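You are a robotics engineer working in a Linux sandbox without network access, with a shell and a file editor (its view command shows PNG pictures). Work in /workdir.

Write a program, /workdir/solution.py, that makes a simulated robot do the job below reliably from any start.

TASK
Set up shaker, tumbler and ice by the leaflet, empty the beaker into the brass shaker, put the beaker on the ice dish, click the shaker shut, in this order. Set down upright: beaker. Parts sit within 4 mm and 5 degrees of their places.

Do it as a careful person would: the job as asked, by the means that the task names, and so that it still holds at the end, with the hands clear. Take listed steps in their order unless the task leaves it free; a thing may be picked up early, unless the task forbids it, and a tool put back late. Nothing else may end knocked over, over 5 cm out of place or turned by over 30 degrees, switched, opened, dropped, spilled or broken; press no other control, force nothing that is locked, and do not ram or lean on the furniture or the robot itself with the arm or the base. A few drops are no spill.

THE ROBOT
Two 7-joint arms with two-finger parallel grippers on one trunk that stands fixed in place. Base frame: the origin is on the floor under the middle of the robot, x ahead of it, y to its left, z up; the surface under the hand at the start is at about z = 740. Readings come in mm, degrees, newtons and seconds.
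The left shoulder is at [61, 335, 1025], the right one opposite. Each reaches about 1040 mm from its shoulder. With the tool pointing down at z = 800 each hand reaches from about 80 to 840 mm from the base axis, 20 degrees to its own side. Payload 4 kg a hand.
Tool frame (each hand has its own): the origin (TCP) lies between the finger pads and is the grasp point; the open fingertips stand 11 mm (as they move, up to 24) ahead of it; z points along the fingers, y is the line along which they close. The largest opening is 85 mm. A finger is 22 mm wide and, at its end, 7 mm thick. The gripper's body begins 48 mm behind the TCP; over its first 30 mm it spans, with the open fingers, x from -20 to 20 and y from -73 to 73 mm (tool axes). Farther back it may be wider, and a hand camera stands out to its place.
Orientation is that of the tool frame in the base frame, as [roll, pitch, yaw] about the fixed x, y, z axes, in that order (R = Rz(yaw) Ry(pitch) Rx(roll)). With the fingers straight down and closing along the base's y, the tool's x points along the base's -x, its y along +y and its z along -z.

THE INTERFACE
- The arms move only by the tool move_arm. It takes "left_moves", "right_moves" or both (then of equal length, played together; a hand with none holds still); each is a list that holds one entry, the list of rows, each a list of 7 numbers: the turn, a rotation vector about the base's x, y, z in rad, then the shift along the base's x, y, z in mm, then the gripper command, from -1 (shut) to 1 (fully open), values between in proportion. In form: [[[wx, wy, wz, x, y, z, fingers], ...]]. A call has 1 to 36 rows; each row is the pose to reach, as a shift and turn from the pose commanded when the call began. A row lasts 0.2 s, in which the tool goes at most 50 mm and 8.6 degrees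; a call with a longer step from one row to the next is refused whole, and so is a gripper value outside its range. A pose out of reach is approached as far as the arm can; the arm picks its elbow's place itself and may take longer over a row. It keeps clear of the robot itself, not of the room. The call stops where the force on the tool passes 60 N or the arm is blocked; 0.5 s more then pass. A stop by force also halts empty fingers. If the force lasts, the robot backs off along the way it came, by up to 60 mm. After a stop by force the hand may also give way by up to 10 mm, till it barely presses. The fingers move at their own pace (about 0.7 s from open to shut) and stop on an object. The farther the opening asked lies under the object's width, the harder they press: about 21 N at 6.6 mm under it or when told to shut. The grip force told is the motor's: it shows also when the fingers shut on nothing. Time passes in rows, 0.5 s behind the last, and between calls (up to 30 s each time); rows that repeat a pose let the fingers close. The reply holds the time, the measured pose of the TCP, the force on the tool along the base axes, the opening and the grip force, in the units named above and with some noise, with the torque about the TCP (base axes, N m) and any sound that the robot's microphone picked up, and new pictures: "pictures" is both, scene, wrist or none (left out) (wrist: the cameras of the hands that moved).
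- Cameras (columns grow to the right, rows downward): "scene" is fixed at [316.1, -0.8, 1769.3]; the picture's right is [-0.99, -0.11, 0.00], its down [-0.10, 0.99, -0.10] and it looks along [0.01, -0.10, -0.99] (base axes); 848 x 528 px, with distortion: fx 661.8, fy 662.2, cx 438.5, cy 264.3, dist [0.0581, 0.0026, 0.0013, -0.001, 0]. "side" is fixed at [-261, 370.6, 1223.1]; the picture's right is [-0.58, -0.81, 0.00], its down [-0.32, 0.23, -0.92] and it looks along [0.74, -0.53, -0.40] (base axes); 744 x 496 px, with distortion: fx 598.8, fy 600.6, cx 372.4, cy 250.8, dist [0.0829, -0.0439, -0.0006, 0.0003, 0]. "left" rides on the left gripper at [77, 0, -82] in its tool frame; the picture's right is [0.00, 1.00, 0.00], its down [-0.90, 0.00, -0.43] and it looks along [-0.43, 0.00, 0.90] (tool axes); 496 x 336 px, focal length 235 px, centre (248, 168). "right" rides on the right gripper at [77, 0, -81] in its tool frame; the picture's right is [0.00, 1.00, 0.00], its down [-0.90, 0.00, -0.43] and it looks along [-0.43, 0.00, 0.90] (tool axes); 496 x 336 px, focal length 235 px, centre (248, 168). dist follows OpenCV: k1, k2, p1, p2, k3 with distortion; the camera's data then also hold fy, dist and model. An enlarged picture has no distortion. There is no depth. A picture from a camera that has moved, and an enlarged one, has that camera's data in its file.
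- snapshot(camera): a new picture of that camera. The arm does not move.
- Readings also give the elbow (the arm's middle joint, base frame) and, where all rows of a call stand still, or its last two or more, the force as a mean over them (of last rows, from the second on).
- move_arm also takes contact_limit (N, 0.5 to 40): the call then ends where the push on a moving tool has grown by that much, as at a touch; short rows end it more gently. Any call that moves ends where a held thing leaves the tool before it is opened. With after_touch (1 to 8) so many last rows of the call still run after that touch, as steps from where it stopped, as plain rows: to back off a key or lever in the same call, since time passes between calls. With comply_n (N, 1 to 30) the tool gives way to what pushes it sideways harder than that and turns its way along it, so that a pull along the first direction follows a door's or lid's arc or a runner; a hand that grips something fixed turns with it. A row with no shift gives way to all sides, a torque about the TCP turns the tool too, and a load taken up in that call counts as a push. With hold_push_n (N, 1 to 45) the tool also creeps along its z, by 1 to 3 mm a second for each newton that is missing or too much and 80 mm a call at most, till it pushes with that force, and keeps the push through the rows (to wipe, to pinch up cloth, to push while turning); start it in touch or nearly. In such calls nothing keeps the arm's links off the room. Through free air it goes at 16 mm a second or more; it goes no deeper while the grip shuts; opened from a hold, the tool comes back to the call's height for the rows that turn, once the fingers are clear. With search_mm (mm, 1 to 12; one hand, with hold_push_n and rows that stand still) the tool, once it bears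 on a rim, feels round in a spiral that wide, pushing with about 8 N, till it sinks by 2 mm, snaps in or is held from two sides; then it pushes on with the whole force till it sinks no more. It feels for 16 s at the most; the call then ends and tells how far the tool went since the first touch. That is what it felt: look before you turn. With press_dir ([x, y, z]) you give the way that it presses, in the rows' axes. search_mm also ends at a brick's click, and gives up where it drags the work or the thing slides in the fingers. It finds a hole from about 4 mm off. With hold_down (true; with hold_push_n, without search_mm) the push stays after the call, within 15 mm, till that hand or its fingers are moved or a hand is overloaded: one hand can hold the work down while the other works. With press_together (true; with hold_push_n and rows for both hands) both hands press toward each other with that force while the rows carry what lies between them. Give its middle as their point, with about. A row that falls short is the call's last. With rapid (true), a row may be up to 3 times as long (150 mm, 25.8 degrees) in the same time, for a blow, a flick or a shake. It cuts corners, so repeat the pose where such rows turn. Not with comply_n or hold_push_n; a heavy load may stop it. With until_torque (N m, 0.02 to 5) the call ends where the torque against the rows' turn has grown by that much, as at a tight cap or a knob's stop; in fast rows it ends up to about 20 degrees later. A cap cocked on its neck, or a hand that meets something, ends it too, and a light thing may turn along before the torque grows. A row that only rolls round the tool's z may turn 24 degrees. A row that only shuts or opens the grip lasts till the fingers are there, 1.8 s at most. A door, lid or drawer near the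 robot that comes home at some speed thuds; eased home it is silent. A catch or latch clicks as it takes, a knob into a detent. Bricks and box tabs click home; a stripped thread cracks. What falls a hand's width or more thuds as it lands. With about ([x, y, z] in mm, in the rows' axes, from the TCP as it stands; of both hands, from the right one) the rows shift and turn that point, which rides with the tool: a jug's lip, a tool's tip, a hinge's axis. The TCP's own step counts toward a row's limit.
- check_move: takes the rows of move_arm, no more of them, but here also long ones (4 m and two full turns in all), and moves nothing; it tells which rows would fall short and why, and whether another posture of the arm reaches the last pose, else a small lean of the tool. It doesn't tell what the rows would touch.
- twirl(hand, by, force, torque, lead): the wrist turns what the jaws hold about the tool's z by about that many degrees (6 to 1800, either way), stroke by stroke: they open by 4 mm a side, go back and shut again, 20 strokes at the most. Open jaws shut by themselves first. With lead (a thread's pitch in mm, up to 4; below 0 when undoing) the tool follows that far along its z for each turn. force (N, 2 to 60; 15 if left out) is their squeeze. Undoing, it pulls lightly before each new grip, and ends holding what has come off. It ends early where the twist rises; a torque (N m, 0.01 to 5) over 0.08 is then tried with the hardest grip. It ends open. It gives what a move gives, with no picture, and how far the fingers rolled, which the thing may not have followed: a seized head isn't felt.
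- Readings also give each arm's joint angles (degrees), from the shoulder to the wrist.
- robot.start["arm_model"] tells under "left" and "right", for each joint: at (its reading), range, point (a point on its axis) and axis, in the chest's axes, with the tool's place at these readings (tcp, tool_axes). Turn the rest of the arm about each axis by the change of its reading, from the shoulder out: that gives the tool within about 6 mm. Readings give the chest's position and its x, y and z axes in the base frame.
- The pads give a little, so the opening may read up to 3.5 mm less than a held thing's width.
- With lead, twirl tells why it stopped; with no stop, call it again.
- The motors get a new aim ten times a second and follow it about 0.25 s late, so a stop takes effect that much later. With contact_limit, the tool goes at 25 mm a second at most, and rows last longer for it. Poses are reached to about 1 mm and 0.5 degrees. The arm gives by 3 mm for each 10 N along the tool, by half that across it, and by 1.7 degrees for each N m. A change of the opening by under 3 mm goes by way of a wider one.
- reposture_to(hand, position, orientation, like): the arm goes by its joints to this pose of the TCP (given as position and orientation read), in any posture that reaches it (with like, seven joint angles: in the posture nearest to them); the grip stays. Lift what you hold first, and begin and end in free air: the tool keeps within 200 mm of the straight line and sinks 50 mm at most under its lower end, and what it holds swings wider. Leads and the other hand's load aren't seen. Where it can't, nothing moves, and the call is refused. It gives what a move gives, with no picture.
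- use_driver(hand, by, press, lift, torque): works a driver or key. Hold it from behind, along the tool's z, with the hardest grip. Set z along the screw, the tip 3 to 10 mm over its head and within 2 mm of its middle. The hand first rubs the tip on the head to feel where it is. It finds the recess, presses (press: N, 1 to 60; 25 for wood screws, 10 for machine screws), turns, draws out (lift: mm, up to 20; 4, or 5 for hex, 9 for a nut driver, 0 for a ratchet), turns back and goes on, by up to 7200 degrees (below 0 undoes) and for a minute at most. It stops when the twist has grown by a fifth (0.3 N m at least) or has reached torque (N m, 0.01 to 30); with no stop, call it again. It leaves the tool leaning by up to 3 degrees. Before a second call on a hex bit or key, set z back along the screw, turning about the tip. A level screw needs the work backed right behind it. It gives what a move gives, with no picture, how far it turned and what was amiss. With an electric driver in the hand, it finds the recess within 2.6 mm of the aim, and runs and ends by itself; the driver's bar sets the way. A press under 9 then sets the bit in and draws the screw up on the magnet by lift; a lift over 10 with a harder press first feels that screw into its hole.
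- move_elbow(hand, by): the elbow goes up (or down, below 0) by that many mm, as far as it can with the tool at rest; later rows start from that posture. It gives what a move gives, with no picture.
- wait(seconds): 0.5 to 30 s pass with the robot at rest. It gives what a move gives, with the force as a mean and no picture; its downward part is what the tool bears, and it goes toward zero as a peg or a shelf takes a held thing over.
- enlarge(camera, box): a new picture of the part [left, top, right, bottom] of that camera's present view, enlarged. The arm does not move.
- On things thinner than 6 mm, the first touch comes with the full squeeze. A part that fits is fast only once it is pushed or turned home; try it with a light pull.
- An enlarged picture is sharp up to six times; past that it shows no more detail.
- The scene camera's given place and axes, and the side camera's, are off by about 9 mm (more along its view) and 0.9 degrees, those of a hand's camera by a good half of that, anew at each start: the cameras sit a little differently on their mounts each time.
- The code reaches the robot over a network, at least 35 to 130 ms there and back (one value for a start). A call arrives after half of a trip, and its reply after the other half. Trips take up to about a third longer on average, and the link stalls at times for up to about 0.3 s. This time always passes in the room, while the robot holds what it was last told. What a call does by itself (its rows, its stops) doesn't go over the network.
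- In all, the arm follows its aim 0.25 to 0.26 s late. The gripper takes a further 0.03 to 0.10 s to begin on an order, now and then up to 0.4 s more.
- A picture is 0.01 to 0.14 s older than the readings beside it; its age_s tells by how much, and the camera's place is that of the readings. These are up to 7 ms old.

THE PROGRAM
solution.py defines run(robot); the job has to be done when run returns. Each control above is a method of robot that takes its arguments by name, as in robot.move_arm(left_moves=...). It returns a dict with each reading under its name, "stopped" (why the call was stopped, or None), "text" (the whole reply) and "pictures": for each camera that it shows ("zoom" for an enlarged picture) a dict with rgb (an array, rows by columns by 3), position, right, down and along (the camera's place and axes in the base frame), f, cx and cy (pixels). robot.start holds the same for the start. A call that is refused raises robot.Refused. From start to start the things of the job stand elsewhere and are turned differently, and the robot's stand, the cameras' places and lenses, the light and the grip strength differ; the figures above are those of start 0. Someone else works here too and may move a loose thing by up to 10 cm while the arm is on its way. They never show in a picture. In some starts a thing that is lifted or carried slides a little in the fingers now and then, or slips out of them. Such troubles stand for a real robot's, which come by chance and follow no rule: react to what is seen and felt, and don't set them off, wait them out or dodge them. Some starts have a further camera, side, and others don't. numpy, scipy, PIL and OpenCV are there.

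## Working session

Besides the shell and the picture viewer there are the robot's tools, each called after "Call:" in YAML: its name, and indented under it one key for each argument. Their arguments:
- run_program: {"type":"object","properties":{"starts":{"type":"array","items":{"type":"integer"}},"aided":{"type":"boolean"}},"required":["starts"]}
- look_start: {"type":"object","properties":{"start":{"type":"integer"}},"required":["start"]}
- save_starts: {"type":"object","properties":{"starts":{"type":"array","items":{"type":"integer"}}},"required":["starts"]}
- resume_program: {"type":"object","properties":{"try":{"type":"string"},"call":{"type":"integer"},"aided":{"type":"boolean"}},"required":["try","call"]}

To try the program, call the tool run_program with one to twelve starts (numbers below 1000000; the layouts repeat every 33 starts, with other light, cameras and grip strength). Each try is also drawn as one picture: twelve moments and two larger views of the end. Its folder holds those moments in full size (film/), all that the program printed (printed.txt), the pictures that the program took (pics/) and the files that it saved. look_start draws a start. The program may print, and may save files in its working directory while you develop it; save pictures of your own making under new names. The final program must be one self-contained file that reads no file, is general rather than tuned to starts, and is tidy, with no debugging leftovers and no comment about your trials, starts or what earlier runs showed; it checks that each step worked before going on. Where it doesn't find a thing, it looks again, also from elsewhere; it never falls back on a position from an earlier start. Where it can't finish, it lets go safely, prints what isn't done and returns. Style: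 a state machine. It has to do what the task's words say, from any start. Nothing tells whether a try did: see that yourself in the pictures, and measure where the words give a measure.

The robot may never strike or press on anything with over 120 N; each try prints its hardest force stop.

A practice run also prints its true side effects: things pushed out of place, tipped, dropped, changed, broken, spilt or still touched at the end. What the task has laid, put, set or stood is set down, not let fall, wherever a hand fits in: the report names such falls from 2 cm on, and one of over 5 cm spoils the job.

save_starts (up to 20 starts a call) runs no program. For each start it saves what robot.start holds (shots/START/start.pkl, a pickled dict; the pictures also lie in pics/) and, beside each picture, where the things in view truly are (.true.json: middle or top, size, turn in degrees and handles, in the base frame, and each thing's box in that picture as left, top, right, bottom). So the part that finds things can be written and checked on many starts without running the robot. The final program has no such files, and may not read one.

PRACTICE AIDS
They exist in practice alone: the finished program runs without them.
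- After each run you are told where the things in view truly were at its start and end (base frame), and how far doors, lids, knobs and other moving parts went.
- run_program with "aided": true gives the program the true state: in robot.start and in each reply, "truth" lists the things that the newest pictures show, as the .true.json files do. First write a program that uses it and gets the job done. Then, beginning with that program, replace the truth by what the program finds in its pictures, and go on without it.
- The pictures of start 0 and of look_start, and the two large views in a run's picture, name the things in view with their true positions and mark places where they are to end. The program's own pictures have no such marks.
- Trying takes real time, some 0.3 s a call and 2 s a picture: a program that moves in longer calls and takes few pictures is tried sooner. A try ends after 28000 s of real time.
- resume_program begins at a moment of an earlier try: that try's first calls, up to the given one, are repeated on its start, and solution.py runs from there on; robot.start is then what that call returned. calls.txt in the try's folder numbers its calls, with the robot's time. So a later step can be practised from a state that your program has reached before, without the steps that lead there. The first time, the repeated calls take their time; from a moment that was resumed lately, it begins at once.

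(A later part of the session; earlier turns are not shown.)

```bash
cd /workdir && grep -n "stock\|Trouble\|dish" runs/086_start1014/log.txt | cut -c1-620 | head -12; echo; grep -n "stock" runs/086_start1007/log.txt | head -2 | cut -c1-620;  grep -A70 "second cube in" runs/086_start1007/log.txt | sed 's/stock.*\(| dish[^|]*\).*/stock \1/' | cut -c1-200 | head -75; cat dev/m1.py; cat dev/near.py
```

```text
7:[79s #82] stock leaflet 0.32 [763. -25. 806.] t0 | dish 0.64 [373. 166. 755.] t0 | shaker 0.57 [601. 100. 805.] t12 | beaker 0.67 [615. 198. 796.] t0 | lid 0.63 [ 398. -296.  779.] t0 | strainer 0.56 [ 602. -364.  759.] t9 | tumbler 0.63 [ 593. -250.  782.] t14 | cap 0.67 [350. -76. 758.] t18 | cube 1 0.59 [466. 297. 759.] t0 | cube 2 0.57 [336. 192. 774.] t1 | cube 3 0.49 [411. 134. 773.] t0
36:Trouble: the dish does not lie firmly
37:[250s #186] stock leaflet 0.32 [763. -25. 806.] t0 | beaker 0.67 [615. 198. 796.] t0 | lid 0.63 [ 398. -296.  779.] t0 | strainer 0.56 [ 602. -364.  759.] t9 | tumbler 0.63 [ 593. -250.  782.] t14 | cap 0.67 [350. -76. 758.] t18 | cube 1 0.52 [411. 134. 773.] t0
39:[293s #238] stock leaflet 0.32 [763. -25. 806.] t0 | beaker 0.67 [615. 198. 796.] t0 | lid 0.63 [ 398. -296.  779.] t0 | strainer 0.56 [ 602. -364.  759.] t9 | tumbler 0.63 [ 593. -250.  782.] t14 | cap 0.67 [350. -76. 758.] t18 | cube 1 0.52 [411. 134. 773.] t0
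40:[319s #276] stock leaflet 0.32 [763. -25. 806.] t0 | beaker 0.67 [615. 198. 796.] t0 | lid 0.63 [ 398. -296.  779.] t0 | strainer 0.56 [ 602. -364.  759.] t9 | tumbler 0.63 [ 593. -250.  782.] t14 | cap 0.67 [350. -76. 758.] t18 | cube 1 0.52 [411. 134. 773.] t0
42:[356s #328] stock leaflet 0.32 [763. -25. 806.] t0 | beaker 0.67 [615. 198. 796.] t0 | lid 0.63 [ 398. -296.  779.] t0 | strainer 0.56 [ 602. -364.  759.] t9 | tumbler 0.63 [ 593. -250.  782.] t14 | cap 0.67 [350. -76. 758.] t18 | cube 1 0.52 [411. 134. 773.] t0
43:Not found: dish
44:Not done: the ice dish lying level; the beaker emptied into the shaker and stood on the dish; the strainer in the shaker; the lid clicked on; the cap clicked on

7:[72s #82] stock leaflet 0.43 [725.  -1. 806.] t0 | dish 0.54 [424. 213. 758.] t2 | shaker 0.51 [547.  72. 809.] t0 | beaker 0.62 [567. 251. 796.] t0 | lid 0.60 [ 514. -486.  775.] t7 | strainer 0.63 [ 585. -169.  761.] t14 | tumbler 0.64 [ 589. -284.  783.] t16 | cap 0.63 [ 319. -418.  752.] t0 | cube 1 0.51 [405. 170. 780.] t11 | cube 2 0.44 [405.  44. 769.] t0 | cube 3 0.43 [407.  82. 768.] t0
52:[303s #231] stock leaflet 0.43 [725.  -1. 806.] t0 | lid 0.60 [ 514. -486.  775.] t7 | strainer 0.63 [ 585. -169.  761.] t14 | tumbler 0.64 [ 589. -284.  783.] t16 | cap 0.63 [ 319. -418.  752.] t0 | cube 1 0.45 [408.  82. 768.] t0 | beaker 0.70 [428. 226. 807.] t5
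Done: the second cube in the shaker
Out of true: the ice dish lying level
  pour 43 [[  0. 105.  14.]]
[210s #164] choose beaker right grip [ 0.  0. 62.] head 105 lean 65
  #167 hover 0.69 moved [0.5 1.8 0. ] err[-0.6  1.5 -0.4] t0/0
  #169 hover 0.62 moved [0.7 2.2 0. ] err[-0.4  2.  -0.4] t0/0
  #174 held 0.68 w56.1 prior err[-0.5  1.7 -0.4] t0/0 fit err[-0.   1.6  0.4] t0/0
  pour 36 [[  0. 105.  14.]]
  #178 held 0.79 w56.1 prior err[0.1 1.3 0.1] t0/0 fit err[-0.1  0.6 -0.1] t0/0
  #189 held 0.61 w56.1 prior err[-0.4 -0.4  0.9] t0/5 fit err[-0.2 -1.2  0.3] t0/5
  #190 held 0.64 w56.1 prior err[ 0.8 -1.2  0.3] t0/5 fit err[0.9 0.2 0. ] t3/5
  #195 held 0.61 w56.1 prior err[ 0.4 -0.9 -0.5] t5/4 fit err[-0.7 -1.4  0.8] t6/4
     over dish True
  #199 down [-0.3  0.6  4.8] head 67 miss 0 [ 0.3 -0.1  0.6]
   reposture right
Trouble: the beaker is not at its place
[282s #209]  check 0.29 off [7.2 3.3 0. ] err[ 2.3 -6.  -1.8] t5/6 free 0.56 err[-0.4 -0.7 -2.8] t4/6
   reposture left
[303s #231] stock leaflet 0.43 [725.  -1. 806.] t0 | lid 0.60 [ 514. -486.  775.] t7 | strainer 0.63 [ 585. -169.  761.] t14 | tumbler 0.64 [ 589. -284.  783.] t16 | cap 0.63 [ 319. -418.  752.] t0 | 
[310s #233] choose beaker right grip [ 0.  0. 62.] head 53 lean 61
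   reposture right
  #238 hover 0.65 moved [3.  1.9 0. ] err[ 1.   1.1 -2.3] t5/6
  #240 hover 0.53 moved [6.  3.9 0. ] err[ 2.9  2.9 -2.3] t5/6
[321s #240] choose beaker right grip [ 0.  0. 62.] head 57 lean 62
  #243 hover 0.66 moved [-3.3 -1.6  0. ] err[ 0.8  1.5 -2.3] t5/6
  #245 hover 0.54 moved [0.1 0.2 0. ] err[ 2.8  3.  -2.3] t5/6
  #250 held 0.65 w54.8 prior err[ 2.6  3.  -2.2] t5/6 fit err[ 0.4  0.5 -0.1] t6/6
  #253 held 0.64 w54.8 prior err[ 0.3  0.3 -0. ] t5/5 fit err[0.6 0.3 0. ] t5/5
     over dish True
  #257 down [0.4 0.4 4.7] head 53 miss 0 [-0.2  0.7  1. ]
Trouble: the beaker is not at its place
[349s #265]  check 0.64 off [2.7 3.7 0. ] err[ 0.3  1.4 -1.8] t5/6 free 0.73 err[ 0.1  1.1 -0.4] t5/6
[365s #285] stock leaflet 0.43 [725.  -1. 806.] t0 | lid 0.60 [ 514. -486.  775.] t7 | strainer 0.63 [ 585. -169.  761.] t14 | tumbler 0.64 [ 589. -284.  783.] t16 | cap 0.63 [ 319. -418.  752.] t0 | 
[365s #285] choose beaker left grip [ 0.  0. 62.] head 254 lean 70
  #288 hover 0.71 moved [-0.3  0.4  0. ] err[-0.8  0.4 -1.3] t5/6
  #290 hover 0.66 moved [-0.3  0.5  0. ] err[-1.   0.4 -1.3] t5/6
  #295 held 0.73 w54.8 prior err[-0.5 -0.2 -0.9] t5/6 fit err[-1.3  0.4 -0.6] t6/6
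  #298 held 0.72 w54.8 prior err[-0.3  0.8 -1.3] t5/4 fit err[-0.7  0.7 -0.8] t4/4
  #301 down [-0.3 -0.5  3.4] head 247 miss 0 [-0.2  0.2  0.2]
   reposture left
   reposture left
Trouble: the beaker is not at its place
[418s #313]  check 0.66 off [4.4 1.8 0. ] err[-0.4 -0.6 -1.8] t5/6 free 0.69 err[-0.5 -0.7 -1.2] t6/6
[429s #331] stock leaflet 0.43 [725.  -1. 806.] t0 | lid 0.60 [ 514. -486.  775.] t7 | strainer 0.63 [ 585. -169.  761.] t14 | tumbler 0.64 [ 589. -284.  783.] t16 | cap 0.63 [ 319. -418.  752.] t0 | 
[429s #331] choose beaker left grip [ 0.  0. 62.] head 248 lean 70
  #334 hover 0.73 moved [-0.4  0.2  0. ] err[-1.1 -0.5 -1.6] t6/6
  #336 hover 0.67 moved [-0.2  0.5  0. ] err[-1.1 -0.2 -1.6] t6/6
  #341 held 0.75 w55.7 prior err[ 0.4  0.1 -1.5] t5/6 fit err[-0.9  0.8 -0.7] t6/6
  #344 held 0.73 w55.7 prior err[-1.8  0.8 -0.9] t5/5 fit err[-1.8  1.2 -0.8] t5/5
  #347 down [0.1 0.  3.2] head 248 miss 0 [ 0.2 -0.2  0.4]
   reposture left
   reposture left
Trouble: the beaker is not at its place
[480s #359]  check 0.64 off [4.5 0.8 0. ] err[-1.3 -0.5 -1.8] t5/6 free 0.69 err[-1.4 -0.5 -0.8] t5/6
[492s #377] stock leaflet 0.43 [725.  -1. 806.] t0 | lid 0.60 [ 514. -486.  775.] t7 | strainer 0.63 [ 585. -169.  761.] t14 | tumbler 0.64 [ 589. -284.  783.] t16 | cap 0.63 [ 319. -418.  752.] t0 | 
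[492s #377] choose beaker left grip [ 0.  0. 62.] head 233 lean 69
  #380 hover 0.73 moved [-0.7  0.4  0. ] err[-1.8 -0.3 -1.4] t6/6
  #382 hover 0.67 moved [-0.2  0.6  0. ] err[-1.7 -0.1 -1.4] t6/6
  #387 held 0.75 w55.5 prior err[-0.2 -0.1 -1.9] t6/5 fit err[-1.7  1.1 -0.7] t6/5
  #390 held 0.74 w55.5 prior err[-1.5  0.5  0. ] t5/5 fit err[-1.   0.6 -0.2] t4/5
  #393 down [0.3 0.6 3.4] head 247 miss 0 [0.5 0.6 0.3]
   reposture left
   reposture left
Trouble: the beaker is not at its place
[545s #405]  check 0.67 off [4.3 2.1 0. ] err[-0.6 -0.3 -1.8] t5/6 free 0.69 err[-0.6 -0.3 -1.1] t6/6
[556s #423] stock leaflet 0.43 [725.  -1. 806.] t0 | lid 0.60 [ 514. -486.  775.] t7 | strainer 0.63 [ 585. -169.  761.] t14 | tumbler 0.64 [ 589. -284.  783.] t16 | cap 0.63 [ 319. -418.  752.] t0 | 
[564s #425] choose beaker right grip [ 0.  0. 62.] head 75 lean 60
  #428 hover 0.65 moved [0.7 2.1 0. ] err[ 0.2  1.3 -1.3] t6/6
  #430 hover 0.63 moved [0.9 2.5 0. ] err[ 0.4  1.7 -1.3] t6/6
  #435 held 0.71 w54.7 prior err[ 0.4  0.9 -1.4] t6/6 fit err[0.2 0.2 0.7] t6/6
  #438 held 0.72 w54.7 prior err[ 0.7  0.3 -0.4] t5/5 fit err[ 0.2  0.3 -0.1] t5/5
import cv2,sys,numpy as np
run=sys.argv[1]; n=int(sys.argv[2]); ims=[]
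for c in sys.argv[3:]:
    im=cv2.imread(f'runs/{run}/pics/{int(c):03d}_zoom.png')
    if im is None: print('no',c); continue
    s=float(__import__("os").environ.get("S",600))/max(im.shape[:2]); im=cv2.resize(im,None,fx=s,fy=s,interpolation=cv2.INTER_AREA); cv2.putText(im,c,(5,20),0,.7,(0,255,0),2); ims.append(im)
H=max(i.shape[0] for i in ims);W=max(i.shape[1] for i in ims)
ims=[cv2.copyMakeBorder(i,0,H-i.shape[0],0,W-i.shape[1],0) for i in ims]
while len(ims)%n: ims.append(ims[0]*0)
cv2.imwrite('v/a.png',np.vstack([np.hstack(ims[i:i+n]) for i in range(0,len(ims),n)]))
"""near.py RUN x y z : pictures whose middle looks at that point"""
import sys,glob,json,numpy as np,cv2
run=sys.argv[1]; P=np.array(sys.argv[2:5],float); out=[]
for f in sorted(glob.glob(f'runs/{run}/pics/*_zoom.json')):
    d=json.load(open(f)); d=d.get('camera',d) if isinstance(d.get('camera'),dict) else d
    v=P-np.array(d['position']); z=v@d['along']
    if z<30: continue
    u=d['cx']+d['f']*(v@d['right'])/z; w=d['cy']+d['f']*(v@d['down'])/z
    H,W=cv2.imread(f[:-4]+'png').shape[:2]
    if 0.08*W<u<0.92*W and 0.08*H<w<0.92*H and int(f.split('/')[-1][:3])>int(sys.argv[5]): out.append(f"{f.split('/')[-1][:3]}(a{np.degrees(np.arccos(-v[2]/np.linalg.norm(v))):.0f},d{np.linalg.norm(v):.0f})")
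print(' '.join(out))
```

View /workdir/runs/086_start1014/film.png

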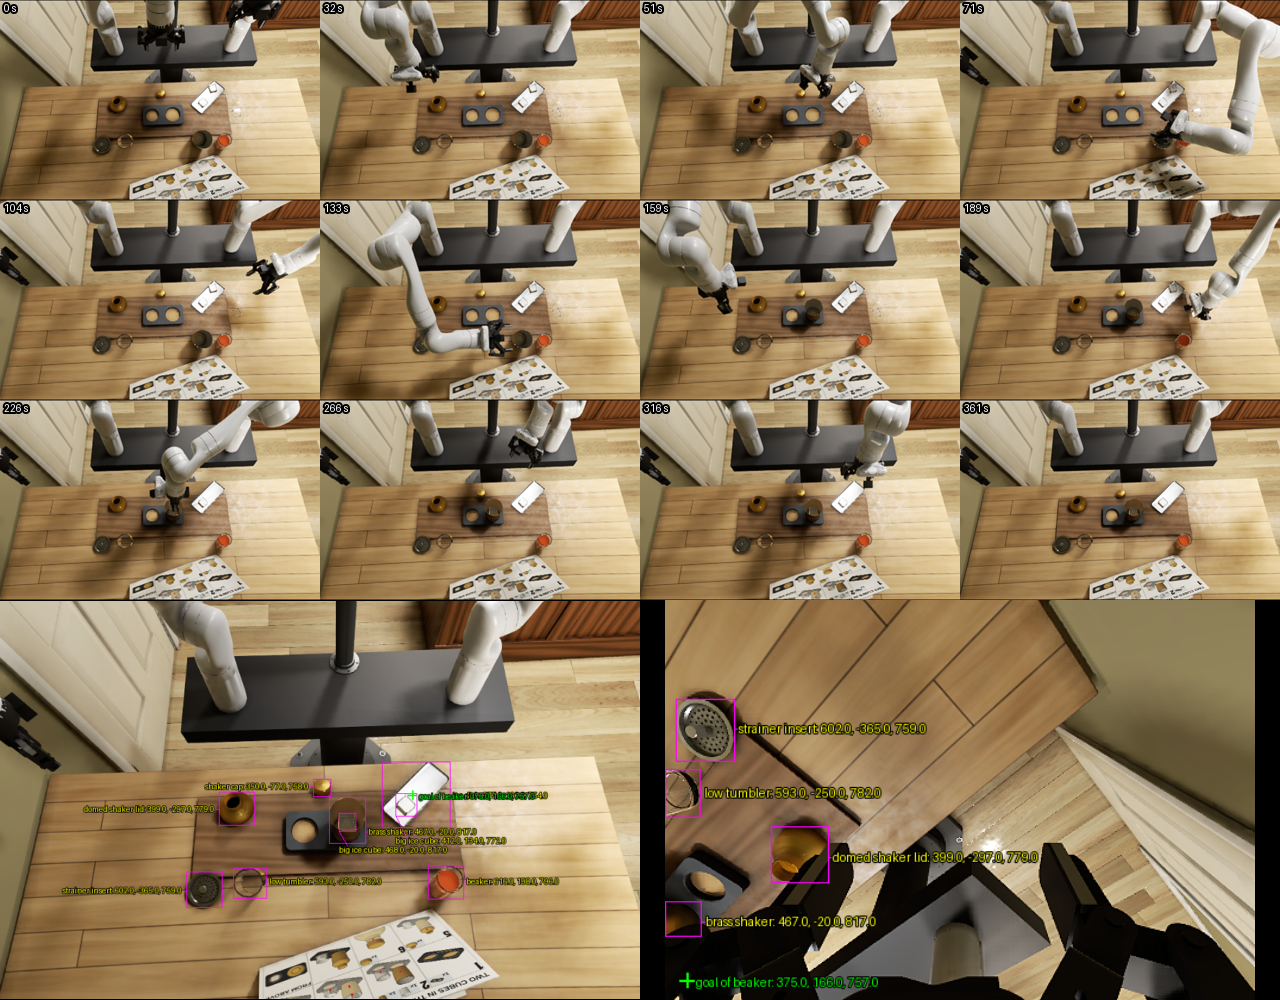

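```bash
cd /workdir && for r in 1013 1046 1079 1002; do echo == $r; grep -h '>>' runs/086_start$r/log.txt | awk '{printf "(%s,%s z%s: %s %s o%s) ", $4,$5,$6,$9,$10,$11}'; echo; done; ls runs | tail -60 | tr '\n' ' '; d=$(ls -d runs/*start453); ls $d; tail -75 $d/calls.txt | cut -c1-220 | head -40
```

```text
== 1013
(0.0,1.0 z904.0: 0.0 0.0 o0.7) (0.0,-1.0 z903.0: 0.0 0.0 o0.7) (0.0,-1.0 z908.0: 0.0 0.0 o0.7) (1.0,-2.0 z906.0: 0.0 0.0 o0.7) (-2.0,-1.0 z907.0: 0.0 0.5 o0.7) (0.0,-2.0 z903.0: 0.5 0.7 o0.5) (1.0,2.0 z906.0: 0.0 4.3 o1.6) (0.0,1.0 z908.0: 0.0 0.0 o5.9) (2.0,2.0 z906.0: 0.0 0.0 o5.9) (0.0,0.0 z900.0: 0.0 0.0 o5.9) (1.0,-2.0 z906.0: 0.0 0.0 o5.9) (2.0,2.0 z906.0: 0.0 0.0 o5.9) 
== 1046
(-1.0,-2.0 z907.0: 0.0 5.5 o1.0) (-1.0,0.0 z902.0: 0.0 0.0 o7.0) (1.0,-1.0 z905.0: 0.0 2.0 o7.0) (0.0,1.0 z902.0: 0.0 0.0 o7.4) (1.0,-1.0 z908.0: 0.0 0.7 o7.4) (-1.0,0.0 z900.0: 1.0 1.0 o7.2) (-2.0,1.0 z908.0: 0.0 0.0 o7.2) (2.0,1.0 z907.0: 0.0 0.5 o7.2) (0.0,2.0 z906.0: 0.0 0.0 o7.0) (-1.0,0.0 z902.0: 0.0 0.0 o7.0) (-1.0,-2.0 z907.0: 0.0 0.0 o7.2) (0.0,0.0 z906.0: 0.0 0.0 o7.2) 
== 1079
(0.0,-1.0 z901.0: 0.0 0.0 o1.1) (-1.0,1.0 z905.0: 0.0 0.0 o1.6) (2.0,-1.0 z909.0: 0.0 0.0 o1.6) (0.0,3.0 z907.0: 0.0 0.0 o1.6) (0.0,0.0 z902.0: 0.0 0.0 o1.6) (-1.0,0.0 z903.0: 0.0 0.0 o1.6) (1.0,1.0 z907.0: 0.0 0.0 o1.6) (-2.0,-1.0 z906.0: 0.0 0.0 o1.6) (-2.0,1.0 z905.0: 0.0 0.0 o1.6) (0.0,0.0 z908.0: 0.0 0.0 o1.6) (1.0,1.0 z906.0: 0.0 5.0 o1.6) (-3.0,2.0 z908.0: 0.0 0.0 o6.5) 
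== 1002
(-2.0,1.0 z908.0: 0.0 4.2 o1.1) (0.0,2.0 z906.0: 0.0 0.0 o3.2) (-1.0,2.0 z906.0: 0.0 0.0 o3.2) (-1.0,-2.0 z901.0: 0.0 0.0 o3.2) (-1.0,0.0 z901.0: 0.0 0.0 o3.2) (-1.0,-1.0 z908.0: 0.0 0.0 o3.2) (-1.0,0.0 z904.0: 0.0 0.0 o3.2) (1.0,1.0 z906.0: 0.0 0.0 o3.2) (1.0,0.0 z908.0: 0.0 0.0 o3.2) (1.0,0.0 z906.0: 0.0 0.0 o3.2) (-1.0,3.0 z906.0: 0.0 1.0 o3.2) (-1.0,1.0 z905.0: 0.0 0.0 o2.7) 
067_start415 067_start416 067_start417 067_start418 067_start419 067_start420 068_start421 068_start422 068_start423 068_start424 068_start425 068_start426 068_start427 069_start426 070_start426 071_start426 072_start426 073_start426 074_start428 074_start429 074_start430 074_start431 074_start432 074_start433 074_start434 075_start435 075_start436 075_start437 075_start438 075_start439 075_start440 076_start441 076_start442 076_start443 076_start444 076_start445 076_start446 077_start447 077_start448 077_start449 077_start450 077_start451 078_start452 078_start453 078_start454 078_start455 078_start456 079_start453 080_start453 081_start453 082_start453 083_start453 084_start453 085_start453 086_start1002 086_start1007 086_start1013 086_start1014 086_start1046 086_start1079 runs/078_start453:
calls.txt
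film
film.png
pics
printed.txt
solution.py

runs/079_start453:
calls.txt
film
film.png
pics
printed.txt
solution.py

runs/080_start453:
calls.txt
film
film.png
pics
printed.txt
solution.py

runs/081_start453:
calls.txt
film
film.png
pics
printed.txt
solution.py

runs/082_start453:
calls.txt
film
film.png
pics
printed.txt
solution.py

runs/083_start453:
calls.txt
film
film.png
pics
printed.txt
solution.py

runs/084_start453:
calls.txt
film
film.png
pics
printed.txt
solution.py

runs/085_start453:
calls.txt
film
film.png
pics
printed.txt
solution.pytail: option used in invalid context -- 7
```

```bash
cd /workdir && for r in 1013 1046 1079 1002; do echo == $r; grep -o "^.\{14\}stock\|dish 0.[0-9]* \[[^|]*" runs/086_start$r/log.txt | tr '\n' ' '; echo;  sed -n '/second cube in/,/ice dish lying/p' runs/086_start$r/log.txt | grep -v stock | cut -c1-150; done; sed -n 1,300p src/60_hand.py
```

```text
== 1013
dish 0.63 [349.  92. 752.] t9  dish 0.71 [349.  91. 753.] t11 dish 0.72 [375. 109. 754.] t0  
Done: the second cube in the shaker
Trouble: the dish does not lie firmly
[238s #198] choose dish left grip [ 0.   0.  18.5] head 264 lean 8
  #201 hover 0.65 moved [0.5 2.7 0. ] err[ 0.3  3.1 -1. ] t8/9
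  #203 hover 0.62 moved [0.6 3.2 0. ] err[ 0.4  3.6 -1. ] t8/9
  #210 held 0.66 w78.1 prior err[ 0.5  4.4 -1.1] t8/9 fit err[-0.2 -0.4 -0. ] t8/9
  #213 held 0.64 w78.1 prior err[ 0.1 -0.4 -0.5] t0/1 fit err[ 0.3  0.5 -0.5] t0/1
  #216 held 0.64 w78.1 prior err[ 0.5 -0.  -0. ] t0/1 fit err[ 0.4 -0.7 -0.2] t1/1
  #216 down [-1.  -0.2 48.4] head 264 miss 1 [-0.7 -0.1 -0.7]
  #217 down [-1.5  0.6 35.9] head 265 miss 1 [-0.3 -0.2  0.6]
Trouble: the dish is not at its place
[271s #225]  check 0.60 off [-4.5  5.8  0. ] err[-0.   0.1  0.5] t0/0 free 0.61 err[-0.2 -0.1  0.8] t2/0
     dish 0.63 err[0.1 0.1 0.5] t0/0 rel [0. 0.]
[294s #249]  check 0.63 off [ 0.1  0.  -0. ] err[0.1 0.1 0.5] t0/0 free 0.62 err[ 0.  -0.1  0.5] t1/0
Done: the ice dish lying level
== 1046
dish 0.65 [349.  91. 752.] t9  dish 0.69 [350.  91. 752.] t10 dish 0.71 [365.  95. 754.] t0  
Done: the second cube in the shaker
Trouble: the dish does not lie firmly
[226s #192] choose dish left grip [ 0.   0.  18.5] head 264 lean 8
  #195 hover 0.69 moved [ 0.2  2.7 -0. ] err[ 1.   2.6 -1.1] t8/9
  #197 hover 0.66 moved [0.  2.9 0. ] err[ 0.8  2.9 -1.1] t8/9
  #204 held 0.66 w77.9 prior err[ 0.9  2.6 -1.7] t8/9 fit err[ 0.5 -0.2 -0.1] t8/9
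  #207 held 0.62 w77.9 prior err[ 0.5  0.4 -0. ] t0/1 fit err[0.5 0.4 0.1] t0/1
  #210 held 0.62 w77.9 prior err[ 0.6 -0.1  0.2] t0/1 fit err[0.8 0.2 0.3] t0/1
  #210 down [ 0.3  0.2 48.8] head 265 miss 1 [-0.1 -0.5 -1.7]
  #211 down [ 0.6 -0.8 36.9] head 265 miss 1 [-0.5 -0.7 -1.5]
   reposture left
Trouble: the dish is not at its place
[263s #221]  check 0.13 off [-2.2  3.1  0. ] err[14.2 -0.9  0.5] t0/0 free 0.15 err[10.3 -0.6  1. ] t1/0
[276s #239] choose dish left grip [ 0.   0.  18.5] head 265 lean 0
  #242 hover 0.70 moved [-0.3  0.1  0. ] err[0.7 0.4 1. ] t0/0
  #244 hover 0.69 moved [-0.3  0.1  0. ] err[0.6 0.5 1. ] t0/0
  #251 held 0.61 w78.1 prior err[-0.5  1.1  0.3] t0/0 fit err[-0.6  0.2 -0.6] t1/0
  #254 held 0.60 w78.1 prior err[ 0.2 -0.6 -0.1] t0/1 fit err[ 0.3 -0.1  0.6] t0/1
  #257 held 0.60 w78.1 prior err[-0.1 -0.3  0.2] t0/1 fit err[-0.1 -0.3  0.3] t1/1
  #257 down [ 1.   0.5 47.8] head 266 miss 1 [ 0.3 -0.6 -0.1]
  #258 down [ 0.1 -0.3 36.4] head 266 miss 1 [-1.2  0.5  0. ]
   reposture left
     dish 0.63 err[ 0.8 -0.6  0.5] t0/0 rel [-0. -0.]
[316s #268]  check 0.63 off [-2.1 -0.9  0. ] err[ 0.8 -0.6  0.5] t0/0 free 0.66 err[ 0.8 -0.6  1.2] t1/0
Done: the ice dish lying level
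== 1079
dish 0.57 [349.  91. 752.] t9  dish 0.73 [347.  91. 753.] t10 
Done: the second cube in the shaker
Trouble: the dish does not lie firmly
[243s #205] choose dish left grip [ 0.   0.  18.5] head 263 lean 8
  #208 hover 0.58 moved [1.  2.6 0. ] err[ 1.   2.4 -0.8] t8/9
  #210 hover 0.54 moved [0.7 2.4 0. ] err[ 0.7  2.2 -0.8] t8/9
  #217 held 0.63 w77.9 prior err[ 0.6  1.3 -0.8] t8/9 fit err[ 1.1 -0.8  0.7] t8/9
  #220 held 0.65 w77.9 prior err[ 0.8 -0.7  0.8] t0/1 fit err[ 0.9 -0.7  0.6] t0/1
  #223 down [-0.1  0.4  1.3] head 263 miss 0 [-0.5 -0.2  0. ]
   reposture left
     dish 0.58 err[ 0.4 -1.1  0.5] t0/0 rel [-0. -0.]
[289s #233]  check 0.58 off [-1.3  0.2  0. ] err[ 0.4 -1.1  0.5] t0/0 free 0.63 err[ 0.3 -1.2  1.5] t0/0
Done: the ice dish lying level
== 1002
dish 0.46 [326.  89. 755.] t0  dish 0.63 [326.  89. 755.] t0 dish 0.63 [326.  89. 755.] t0  dish 0.67 [333.  93. 755.] t0 
Done: the second cube in the shaker
Trouble: the dish does not lie firmly
Trouble: the dish does not lie firmly
[233s #196] choose cube 3 left grip [ 0.  0. 47.] head 266 lean 7
  #199 hover 0.49 moved [-2.8  0.4 -0. ] err[ 0.2 -0.5 -1. ] t7/14 y2
  #204 held 0.76 w36.9 prior err[ 0.5 -0.5 -1.5] t7/6 y0 fit err[ 0.8 -0.3 -0.3] t7/6 y0
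  #207 held 0.72 w36.9 prior err[ 0.3 -0.6  5.2] t0/4 y0 fit err[ 0.4 -1.2  0.3] t0/4 y0
  #210 down [0.8 0.4 0.4] head 266 miss 0 [ 0.1 -0.3  0.2]
[265s #230] choose dish left grip [ 0.   0.  18.5] head 270 lean 0
  #233 hover 0.65 moved [0.1 0.  0. ] err[ 1.4 -0.   0.5] t0/0
  #235 hover 0.64 moved [-0.1  0.4  0. ] err[1.2 0.3 0.5] t0/0
  #242 held 0.58 w78.2 prior err[-0.2  0.8  0.1] t0/0 fit err[ 0.5 -3.8  0. ] t1/0
  #245 held 0.59 w78.2 prior err[ 0.4 -4.3 -0.3] t0/1 fit err[ 0.5 -4.5 -0.6] t0/1
  #248 down [-0.  -0.1  0.2] head 270 miss 0 [ 0.5 -0.3 -0.6]
   reposture left
Trouble: the dish is not at its place
[311s #258]  check 0.65 off [0.6 4.  0. ] err[ 1.9 -0.1  0.5] t0/0 free 0.68 err[ 1.9 -0.1  1.2] t0/0
   reposture left
     dish 0.64 err[ 1.8 -0.1  0.5] t0/0 rel [-0. -0.]
[350s #284]  check 0.64 off [-0.1  0.2  0. ] err[ 1.8 -0.1  0.5] t0/0 free 0.69 err[ 1.8 -0.1  1.4] t0/0
Done: the ice dish lying level
# ---------------------------------------------------------------- a hand with its camera

class Hand:
    """Moves clear of the scene's things, looks at them, and plans how to take them and set them down."""

    def __init__(self, link, side, scene):
        self.arm, self.scene = Arm(link, side), scene
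        self.mount = Pose()
        self.first_view = self.view(link.robot.start["pictures"][side], 7)
        self.camera = self.arm.pose.inverse() @ self.first_view.told
        self.hold, self.held, self.parked, self.tangled = None, None, False, False

    # moving

    @property
    def body(self):
        return Body(self.hold.width if self.held else self.arm.opening, self.held)

    @property
    def holds(self):
        return self.held is not None and self.arm.width > self.hold.width - 9

    @property
    def holds_full_beaker(self):
        return self.held is not None and self.held.kind == "beaker" and self.scene.beaker_full

    def move(self, *way, **options):
        """Moves; gives whether a touch that was asked for ended the move. Any other stop is trouble."""
        stopped = self.arm.move(*way, **options)
        if self.held and not self.holds:
            raise Trouble(f"the {self.held.kind} slipped out of the fingers")
        if stopped and not ("contact_limit" in options and "force" in stopped):
            self.tangled = True
            raise Trouble(stopped)
        return bool(stopped)

    def way_to(self, goal, slack=np.inf, room=22):
        """A clear way that the arm can follow, to end within slack of its easiest posture; or None."""
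        kinematics, fits = self.arm.kinematics, []
        easy = kinematics.easy_postures([goal])[0][0]
        for long_way in (False, True):
            way = route(self.body, self.arm.aim, goal, self.scene.others(), long_way, room)
            if way:
                (posture,), (margin,) = kinematics.follow(self.arm.joints, [way])
                off = np.abs(posture - easy)
                off[[0, 2]] *= min(1, abs(posture[1]) / 20)
                if margin > 2 and off.max() < slack:
                    fits.append((off.max() + 60 * long_way, way))
        return next((way for _, way in sorted(fits, key=lambda fit: fit[0]) if self.arm.reaches(way)), None)

    def aloft(self, azimuth, heading):
        """A pose with the fingers down, high above the things, off the wall and at an easy distance from the shoulder."""
        arm = self.arm
        x, y, _ = arm.kinematics.shoulder + 420 * level(arm.sign * np.clip(arm.sign * azimuth, -45, 70))
        return Pose([x, max(y, arm.wall + 170), TABLE + 305], tool_axes(heading))

    def untangle(self, goal):
        """Goes by the joints, high above the things, into the posture that suits the goal."""
        arm, kinematics = self.arm, self.arm.kinematics
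        here, there = (self.aloft(arm.outward(backed_off(pose, WRIST).p), heading_of(pose)) for pose in (arm.aim, goal))
        arm.move(raised(arm.aim, TABLE + 230), here)
        if arm.pose.p[2] < TABLE + 270:
            arm.move(raised(arm.aim, TABLE + 305))
        if arm.pose.p[2] < TABLE + 240 and self.body.gaps(crossing(arm.aim, here, 20), self.scene.others()).min() > 8:
            arm.move(here)
        if arm.pose.p[2] < TABLE + 240:
            raise Trouble("the arm cannot rise")
        like = kinematics.follow(kinematics.easy_postures([goal])[0], [[there]])[0]
        place, axes = kinematics.forward(like)[:2]
        if not arm.reposture(Pose(place[0], axes[0]), like[0]):
            for pose in (here, there):
                arm.reposture(pose, kinematics.easy_postures([pose])[0][0])
        self.tangled = False

    def travel(self, goal):
        """Goes to a pose over the things; the beaker is kept upright, and carried gently while it is full."""
        beaker, full = self.held is not None and self.held.kind == "beaker", self.holds_full_beaker
        way = self.way_to(goal) if beaker else None if self.tangled else self.way_to(goal, 75)
        self.parked = False
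        if way is None and not full:
            self.untangle(goal)
            way = self.way_to(goal)
        way = way or self.way_to(goal, room=8)
        if way is None:
            raise Trouble("there is no clear way")
        self.move(*way, **({"speed": 110, "spin": 25} if full else {}), gently=self.held is not None, rest=1)

    def park(self):
        if not self.parked:
            self.travel(self.aloft(42 * self.arm.sign, 42 * self.arm.sign))
            self.parked = True

    # looking

    def view(self, picture, margin=2.5):
        view = View(picture, self.mount)
        view.hidden = finger_mask(view, self.arm.pose, self.arm.width, margin)
        return view

    def enlarged(self, left, top, width, height):
        box = [int(left), int(top), int(left + width), int(top + height)]
        return self.arm.link.call("enlarge", camera=self.arm.side, box=box)["pictures"]["zoom"]

    def wide_picture(self):
        """All that the camera sees, put together from four enlarged quarters."""
        height, width = np.array(self.first_view.rgb.shape[:2]) // 2
        tiles = [[self.enlarged(x, y, width, height) for x in (0, width)] for y in (0, height)]
        return dict(tiles[0][0], rgb=np.vstack([np.hstack([tile["rgb"] for tile in row]) for row in tiles]))

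    def close_view(self, point, radius):
        """An enlarged view of the ball round a point."""
        lens, full = self.first_view, np.array(self.first_view.rgb.shape[1::-1], float)
        seen = (self.arm.pose @ self.camera @ self.mount).local(point)
        depth = max(seen[2], 40)
        size = full * np.clip(2 * lens.f * radius / depth / full[1], 0.2, 1)
        corner = np.clip(lens.centre + lens.f * seen[:2] / depth - size / 2, 0, full - size)
        return self.view(self.enlarged(*corner, *size))

    def look_from(self, target, heading, lean, distance):
        """Brings the camera as near to that viewpoint as is comfortable."""
        choices = []
        for more_lean, farther, turned in product((0, -8, 8, 16, -16, 28), (0, -40, 40, 90), (0, -25, 25, -60, 60)):
            R = tool_axes(heading + turned, lean + more_lean)
            eye = target - (distance + farther) * R @ unit([-0.2, 0, 1])
            choices.append((abs(more_lean) / 8 + abs(farther) / 64 + abs(turned) / 24, Pose(eye - R @ self.camera.p, R)))
        costs, poses = zip(*choices)
        tight = self.body.gaps(poses, self.scene.others()).min(1) < 25
        costs = np.array(costs) + np.where(tight, np.inf, 0.5 * effort(self.arm, poses))
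        if not np.isfinite(costs.min()):
            raise Trouble("there is no place to look from")
        self.travel(poses[int(costs.argmin())])

    def look_round(self, target, viewpoints, radius=None):
        """Views of a place from (heading, lean, distance), with headings counted from the arm's own way out.

        A viewpoint that cannot be reached is left out, as long as there is another one.
        """
        views = []
        for k, (heading, lean, distance) in enumerate(viewpoints):
            try:
                self.look_from(target, self.arm.outward(target) + heading * self.arm.sign, lean, distance)
            except Trouble:
                if not views and k == len(viewpoints) - 1:
                    raise
            else:
                views.append(self.close_view(target, radius) if radius else self.view(self.wide_picture(), 7))
        return views

    def calibrate(self, views, rough):
        """Sets the camera's mount right by views of the stand; gives the stand's pose."""
        fits = []
        for pose, yaw in product((guess_stand(views)[1], rough), (0, 180)):
            self.mount.p, self.mount.R = np.zeros(3), np.eye(3)
            fits.append((*fit_mount(SHAPES["stand"], pose @ about_z(yaw), views), self.mount.p, self.mount.R))
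        pose, score, self.mount.p, self.mount.R = best_fit(fits)
        if score < 0.4:
            raise Trouble("the stand is not seen well")
        return pose

    def recognise(self, thing, others):
        """The thing as seen from here, with a low score if it is no longer about where it was."""
        views = [self.close_view(thing.centre, min(thing.size, 100) + 14)]
        seen = Thing(thing.kind, *fit_pose(thing.shape, thing.pose, views, 5, opaque(others), LEVEL))
        seen.score *= 1 if thing.shape.clear or thing.shape.by_warmth else looks_right(seen, views)
        return seen

    def fit_held(self, view, sway):
        """The held thing where the view shows it; it may have slid on the pads, and swayed by some degrees."""
        held, fits = self.held, [Thing(self.held.kind, self.held.pose, 0.0)]
        down = unit(-self.arm.pose.R[2] * [1, 0, 1])
        pads = np.array([(x, 0, fingertip(self.arm.width) - z) for x in (-10, 0, 10) for z in range(0, 40, 5)])
        for sunk, aside in product(range(-6, 31, 6), range(-12, 13, 6)):
            guess = held.pose.shifted(sunk * down + aside * np.cross(down, [0, 1, 0]))
            fit = Thing(held.kind, *fit_pose(CLOSE_SHAPES[held.kind], guess, [view], 5, freedom=[4, 2, 4, 0.01, sway, 0.01]))
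            if fit.distance(pads).min() < 0:
                fits.append(fit)
        return max(fits, key=lambda fit: fit.score - 0.0015 * np.linalg.norm(fit.centre - held.centre))

    def look_at_held(self):
        """Measures how the thing sits in the fingers; gives the view, whose camera is in the tool frame.

        The pads keep a cube square, and the drink's weight keeps the beaker upright.
        Reflections hide a small sway of the tumbler, so only a plain one is believed.
        """
        held, tool = self.held, self.arm.pose
        view = self.close_view(tool(held.centre), held.size + 8)
        view.told = tool.inverse() @ view.told
        seen = self.fit_held(view, 0.01 if held.kind == "cube" or self.holds_full_beaker else 5)
        if held.kind == "tumbler":
            steady = self.fit_held(view, 0.01)
            seen = seen if seen.pose.gap(held.pose)[1] > 4.5 and seen.score > steady.score + 0.04 else steady
        self.held = seen if seen.score > 0.33 else Thing(held.kind, held.pose, 0.0)
        return view

    def look_past_held(self, base, spot):
        """The base that the held thing is over, as this hand sees it round the spot."""
        views = [self.close_view(spot, min(base.shape.radius, 90) + 12)]
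        hiding = opaque([Thing(self.held.kind, self.arm.pose @ self.held.pose)])
        seen = Thing(base.kind, *fit_pose(base.shape, base.pose, views, 4, hiding, LEVEL_UNTURNED))
        return seen if seen.score > 0.33 and seen.pose.gap(base.pose)[0] < 4 else Thing(base.kind, base.pose, seen.score)

    def is_over(self, dish):
        """Whether the dish shows grey through the held beaker and round it."""
        view = self.close_view(dish.centre, 100)
        floor = dish.pose([(x, y, Dish.FLOOR) for x, y in product(range(-80, 81, 8), range(-28, 29, 7))])
        shown = view.colours(floor)[0]
        return not shown.any() or grey_share(floor[shown], [view], 0.14) > 0.17

    # planning

    def rate(self, poses, hold, things, lift):
        """The cost of opening or closing the hand at each pose, and of coming and going there."""
        wide, shut = Body(hold.opening), Body(hold.width)
        costs = wide.crowding(poses, things) + shut.crowding(poses, things)
        for distance in (0.4 * STAND_OFF, STAND_OFF):
            costs += wide.crowding([backed_off(pose, distance) for pose in poses], things) / 2
        for stage in (poses, [backed_off(pose) for pose in poses], [pose.shifted(lift * UP) for pose in poses]):
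            free = np.flatnonzero(np.isfinite(costs))
            if len(free):
                costs[free] += effort(self.arm, [stage[k] for k in free]) / 3
        return costs

    def ways_to_take(self, name, thing, targets):
        """Ways to bring the thing of that name to one of the targets, as (cost, grip in the thing's frame, target)."""
        hold, ways = hold_for(thing), []
        for grip, cost in hold.grips:
            grips = [about_z(yaw) @ grip for yaw in hold.yaws]
            picks = [thing.pose @ grip for grip in grips]
            taking = self.rate(picks, hold, self.scene.others(name), 70)
            for target in targets if np.isfinite(taking).any() else ():
                places = [target.tool(grip.inverse(), hold.width) for grip in grips]
                setting = self.rate(places, hold, self.scene.others(name, *target.entered), target.lift)
                for pick, grip, first in zip(picks, grips, taking):
                    turns = np.array([pick.gap(place)[1] for place in places]) / 120
                    ways.append((cost + first + (setting + turns).min(), grip, target))
        return [way for way in ways if np.isfinite(way[0])]

    def yaw_to_set_down(self, target):
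        """How the held thing is best turned about its axis when it is set down at the target."""
        hold, slack = self.hold, 10 if self.held.kind == "dish" else 4
        places = [target.tool(self.held.pose @ about_z(yaw), hold.width).shifted(slack * UP) for yaw in hold.yaws]
        costs = self.rate(places, hold, self.scene.others(*target.entered), target.lift)
        costs += np.array([self.arm.aim.gap(place)[1] for place in places]) / 120
        if not np.isfinite(costs.min()):
            raise Trouble(f"there is no room to set the {self.held.kind} down")
        return hold.yaws[int(costs.argmin())]

    def ways_to_pour(self, held, start, joints):
        """Ways to pour a beaker held like that into the shaker, as the arguments of pouring_way, the easiest first."""
        shaker, bare, choices = self.scene["shaker"], Body(HOLDS["beaker"].width), []
        own = heading_of(held.pose.inverse())
        for aside in (0, -30, 30, -55, 55, -75, 75, -90, 90):
            clear = (gap for gap in range(14, 48, 4)
                     if bare.gaps(pouring_way(shaker, held, -own, aside, gap), [shaker]).min() > 8)
            choices += [(heading - own, heading + aside, gap) for gap in islice(clear, 1) for heading in range(0, 360, 15)]
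        ways = [pouring_way(shaker, held, *choice) for choice in choices]
        costs = np.array([gap / 8 + start.gap(way[0])[1] / 90 for (_, _, gap), way in zip(choices, ways)])
        start = raised(start, ways[0][0].p[2])
        postures, margins = self.arm.kinematics.follow(joints, [crossing(start, way[0], 4) + way for way in ways])
        costs += strain(self.arm, [way[-1] for way in ways], postures, margins)
        laden, others = Body(HOLDS["beaker"].width, held), self.scene.others("shaker", "beaker")
        for k in np.flatnonzero(np.isfinite(costs)):
            gap = laden.gaps(ways[k], others).min()
            costs[k] += 20 / gap if gap > 7 else np.inf
        return [choices[k] for k in np.argsort(costs) if np.isfinite(costs[k])]

    def could_pour(self, grip):
        pick = self.scene["beaker"].pose @ grip
        joints = self.arm.kinematics.easy_postures([pick])[0][0]
        return len(self.ways_to_pour(Thing("beaker", grip.inverse()), pick, joints)) > 2


# The end of the way down, as heights over the place with their speeds, and the height under which the thing is there.
# The lid is let go early and centres itself: held any longer, it would tip the shaker and set the ice drifting.
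TILL_IT_TOUCHES = (((-8, 6), (-40, 12)), 5.5)
INTO_A_VESSEL = (((6, 25), (0, 10)), 15)
JUST_PAST_THE_RIM = (((7.5, 6),), 10)


class Target:
    """Where a thing is to be set down, and how far above that its foot may meet a rim.

    A cube is let go where the fingertips get no deeper into the vessel, at the height deepest.
    """

    def __init__(self, pose, rim=5.0, descent=TILL_IT_TOUCHES, deepest=-np.inf, entered=()):
        self.pose, self.rim, self.descent, self.deepest, self.entered = pose, rim, descent, deepest, entered
        self.lift = rim + 40

    def tool(self, held, width):
        """The tool's pose at letting go of a thing that has the pose held in the tool frame."""
        return raised(self.pose @ held.inverse(), self.deepest + fingertip(width))
```

```bash
cd /workdir; tail -62 runs/078_start453/calls.txt | cut -c1-160 | head -22; sed -n '/class Scene/,$p' src/50_plan.py | head -60; grep -n "def free_place" -A22 src/*.py | head -0; cat runs/078_start453/printed.txt runs/078_start452/printed.txt; for r in 079 080 081 082 083 084 085; do echo == $r; head -c 400 runs/${r}_start453/printed.txt; wc -l < runs/${r}_start453/calls.txt; done
```

```text
334 487.0 s enlarge
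335 488.0 s move_arm
336 490.9 s move_arm
337 492.1 s move_arm
338 493.7 s move_arm
339 493.8 s enlarge
340 494.3 s check_move
341 497.9 s move_arm
342 498.0 s enlarge
343 498.3 s enlarge
344 499.9 s move_arm
345 501.1 s move_arm
346 502.7 s move_arm
347 503.7 s move_arm
348 505.7 s move_arm
349 505.9 s check_move
350 508.2 s move_arm
351 508.3 s enlarge
352 508.5 s check_move
353 512.8 s move_arm
354 513.0 s enlarge
355 513.2 s check_move
class Scene:
    """The things on the table, by name, where they were last seen."""

    def __init__(self):
        self.things, self.beaker_full = {}, True

    def __getitem__(self, name):
        return self.things[name]

    def others(self, *names):
        return [thing for name, thing in self.things.items() if name not in names]

    def free_place(self, name, near, within=240, room=55):
        """The nearest level place that leaves that much room round the thing; the dish is only shifted a little."""
        stand, shape = self["stand"].pose, SHAPES[kind_of(name)]
        within, room, margin = (42, 4, 16) if name == "dish" else (within, room, shape.radius + 6)
        loose, skin = self.others(name, "board"), shape.skin()
        shifts = [np.array([x, y, 0.0]) for x, y in product(range(-within, within + 1, 6), repeat=2)]
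        for shift in sorted((a for a in shifts if np.linalg.norm(a) <= within), key=np.linalg.norm):
            pose = Pose(near.p + shift, turn(UP, near.yaw))
            pose = pose.at_height(ground(pose.p, [self["board"]])[0])
            in_reach = (np.abs(stand.local(pose.p)[:2]) < (420, 160)).all()
            nearby = (other for other in loose
                      if np.linalg.norm(other.centre - pose.p) < other.size + 2 * shape.radius + room)
            if in_reach and all(other.distance(pose(skin)).min() > room for other in nearby):
                if stays_level(shape, pose, self.others(name), margin):
                    return pose
        return None


Done: the shaker in the large well
Done: the tumbler in the small well
Done: the first cube in the shaker
Done: the second cube in the shaker
Done: the third cube in the tumbler
Trouble: the dish does not lie firmly
Done: the ice dish lying level
Done: the beaker emptied into the shaker and stood on the dish
Done: the strainer in the shaker
Done: the lid clicked on
Done: the cap clicked on
The job is done.
Done: the shaker in the large well
Done: the tumbler in the small well
Done: the first cube in the shaker
Done: the second cube in the shaker
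Done: the third cube in the tumbler
Trouble: the dish does not lie firmly
Trouble: the dish does not lie firmly
Trouble: the dish does not lie firmly
Trouble: the dish does not lie firmly
Trouble: the dish does not lie firmly
Done: the ice dish lying level
Trouble: the beaker is not at its place
Trouble: the beaker is not at its place
Done: the beaker emptied into the shaker and stood on the dish
Done: the strainer in the shaker
Done: the lid clicked on
Trouble: the cap slipped out of the fingers
Done: the cap clicked on
The job is done.
== 079
['clock: 471.4', 'right_position: [467.4, -22.0, 915.4]', 'right_orientation: [-180.0, -0.4, 0.0]', 'right_wrist_force: [0.2, 0.3, -0.4]', 'right_moment: [0.0, 0.01, -0.02]', 'right_grip_width: 15.9', 'right_grasp_force: 27.3'] 
[('brass sha', [469.0, -22.0, 817.0], 0), ('big ice c', [469.0, -20.0, 780.0], 0), ('big ice c', [470.0, -125.0, 784.0], 0), ('big ice c', [470.0, -22.0, 817.0], 0)]
[('br324
== 080
['clock: 517.1', 'right_position: [470.3, -23.1, 955.4]', 'right_orientation: [-179.7, 0.0, 37.6]', 'right_wrist_force: [0.2, 0.3, 0.1]', 'right_moment: [0.0, 0.01, -0.02]', 'right_grip_width: 31.9', 'right_grasp_force: 0.1'] 
[('brass sha', [469.0, -22.0, 817.0], 0), ('big ice c', [470.0, -125.0, 784.0], 0)]
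[('brass sha', [469.0, -22.0, 817.0], 0), ('big ice c', [470.0, -125.0, 784.0], 0)]
359
== 081
[470.8 -23.9 977.4] [0.2 0.3 0.1] [ 0.  0. -0.] 31.9 [] 
[('brass sha', [469.0, -21.0, 817.0], 0), ('big ice c', [470.0, -125.0, 784.0], 0)]
364
== 082
[470.8 -23.9 977.4] [0.2 0.3 0.1] [ 0.  0. -0.] 31.9 [] 
[('brass sha', [469.0, -21.0, 817.0], 0), ('big ice c', [470.0, -125.0, 784.0], 0)]
365
== 083
[470.8 -23.9 977.4] [0.2 0.3 0.1] [ 0.  0. -0.] 31.9 [] 
377
== 084
[466.8 -21.1 979.3] [0.2 0.3 0. ] [ 0.  0. -0.] 36.3 [] 
340
== 085
Traceback (most recent call last):
  File "solution.py", line 2299, in run
    last=[ice()]; tag=['']; tilt=[0]; play=arm.play
          ~~~^^
  File "solution.py", line 2298, in ice
323
```

```bash
cd /workdir && cat dev/y5.py
```

```text
import glob,pickle,numpy as np,sys
n=0
for f in sorted(glob.glob(f'/workdir/runs/{sys.argv[1]}/log.pkl')):
    try: L=pickle.load(open(f,'rb'))
    except Exception: continue
    prev=None; ev=[]; on=False
    for i,(name,k,r) in enumerate(L['log']):
        if not isinstance(r,dict) or not r.get('truth'): continue
        T=r['truth']; g=lambda s:[t for t in T if s in t['name']]
        if not g('brass'): continue
        sh=np.array(g('brass')[0]['centre']); cu=[np.array(t['centre']) for t in g('cube') if np.hypot(*(np.array(t['centre'])-sh)[:2])<16]
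        near=[t['name'].split()[-1][:3]+str(int(t['centre'][2])) for s in ('strain','lid','cap') for t in g(s) if np.hypot(*(np.array(t['centre'])-sh)[:2])<12]
        if len(cu)!=2 or not near: continue
        on=True; c=np.mean(cu,0)[:2]-sh[:2]
        if prev is not None and np.linalg.norm(c-prev)>=2.2:
            s='left' if 'left_moves' in k else 'right'; rows=k.get(s+'_moves',[[[0]*7]])[0]
            ev.append(f"#{i+1} {near[-1]} {name[:4]} lim{k.get('contact_limit')} dz{rows[-1][5]:.0f} w{r.get(s+'_grip_width',0):.0f} t{pt}/{g('brass')[0]['tilt']} d{np.linalg.norm(c-prev):.0f}")
        prev=c; pt=g('brass')[0]['tilt']
    n+=on
    if ev: print(f.split('/')[3].replace('_start','/'),'; '.join(ev).replace(' move','').replace(' limNone',''))
print(n)
```

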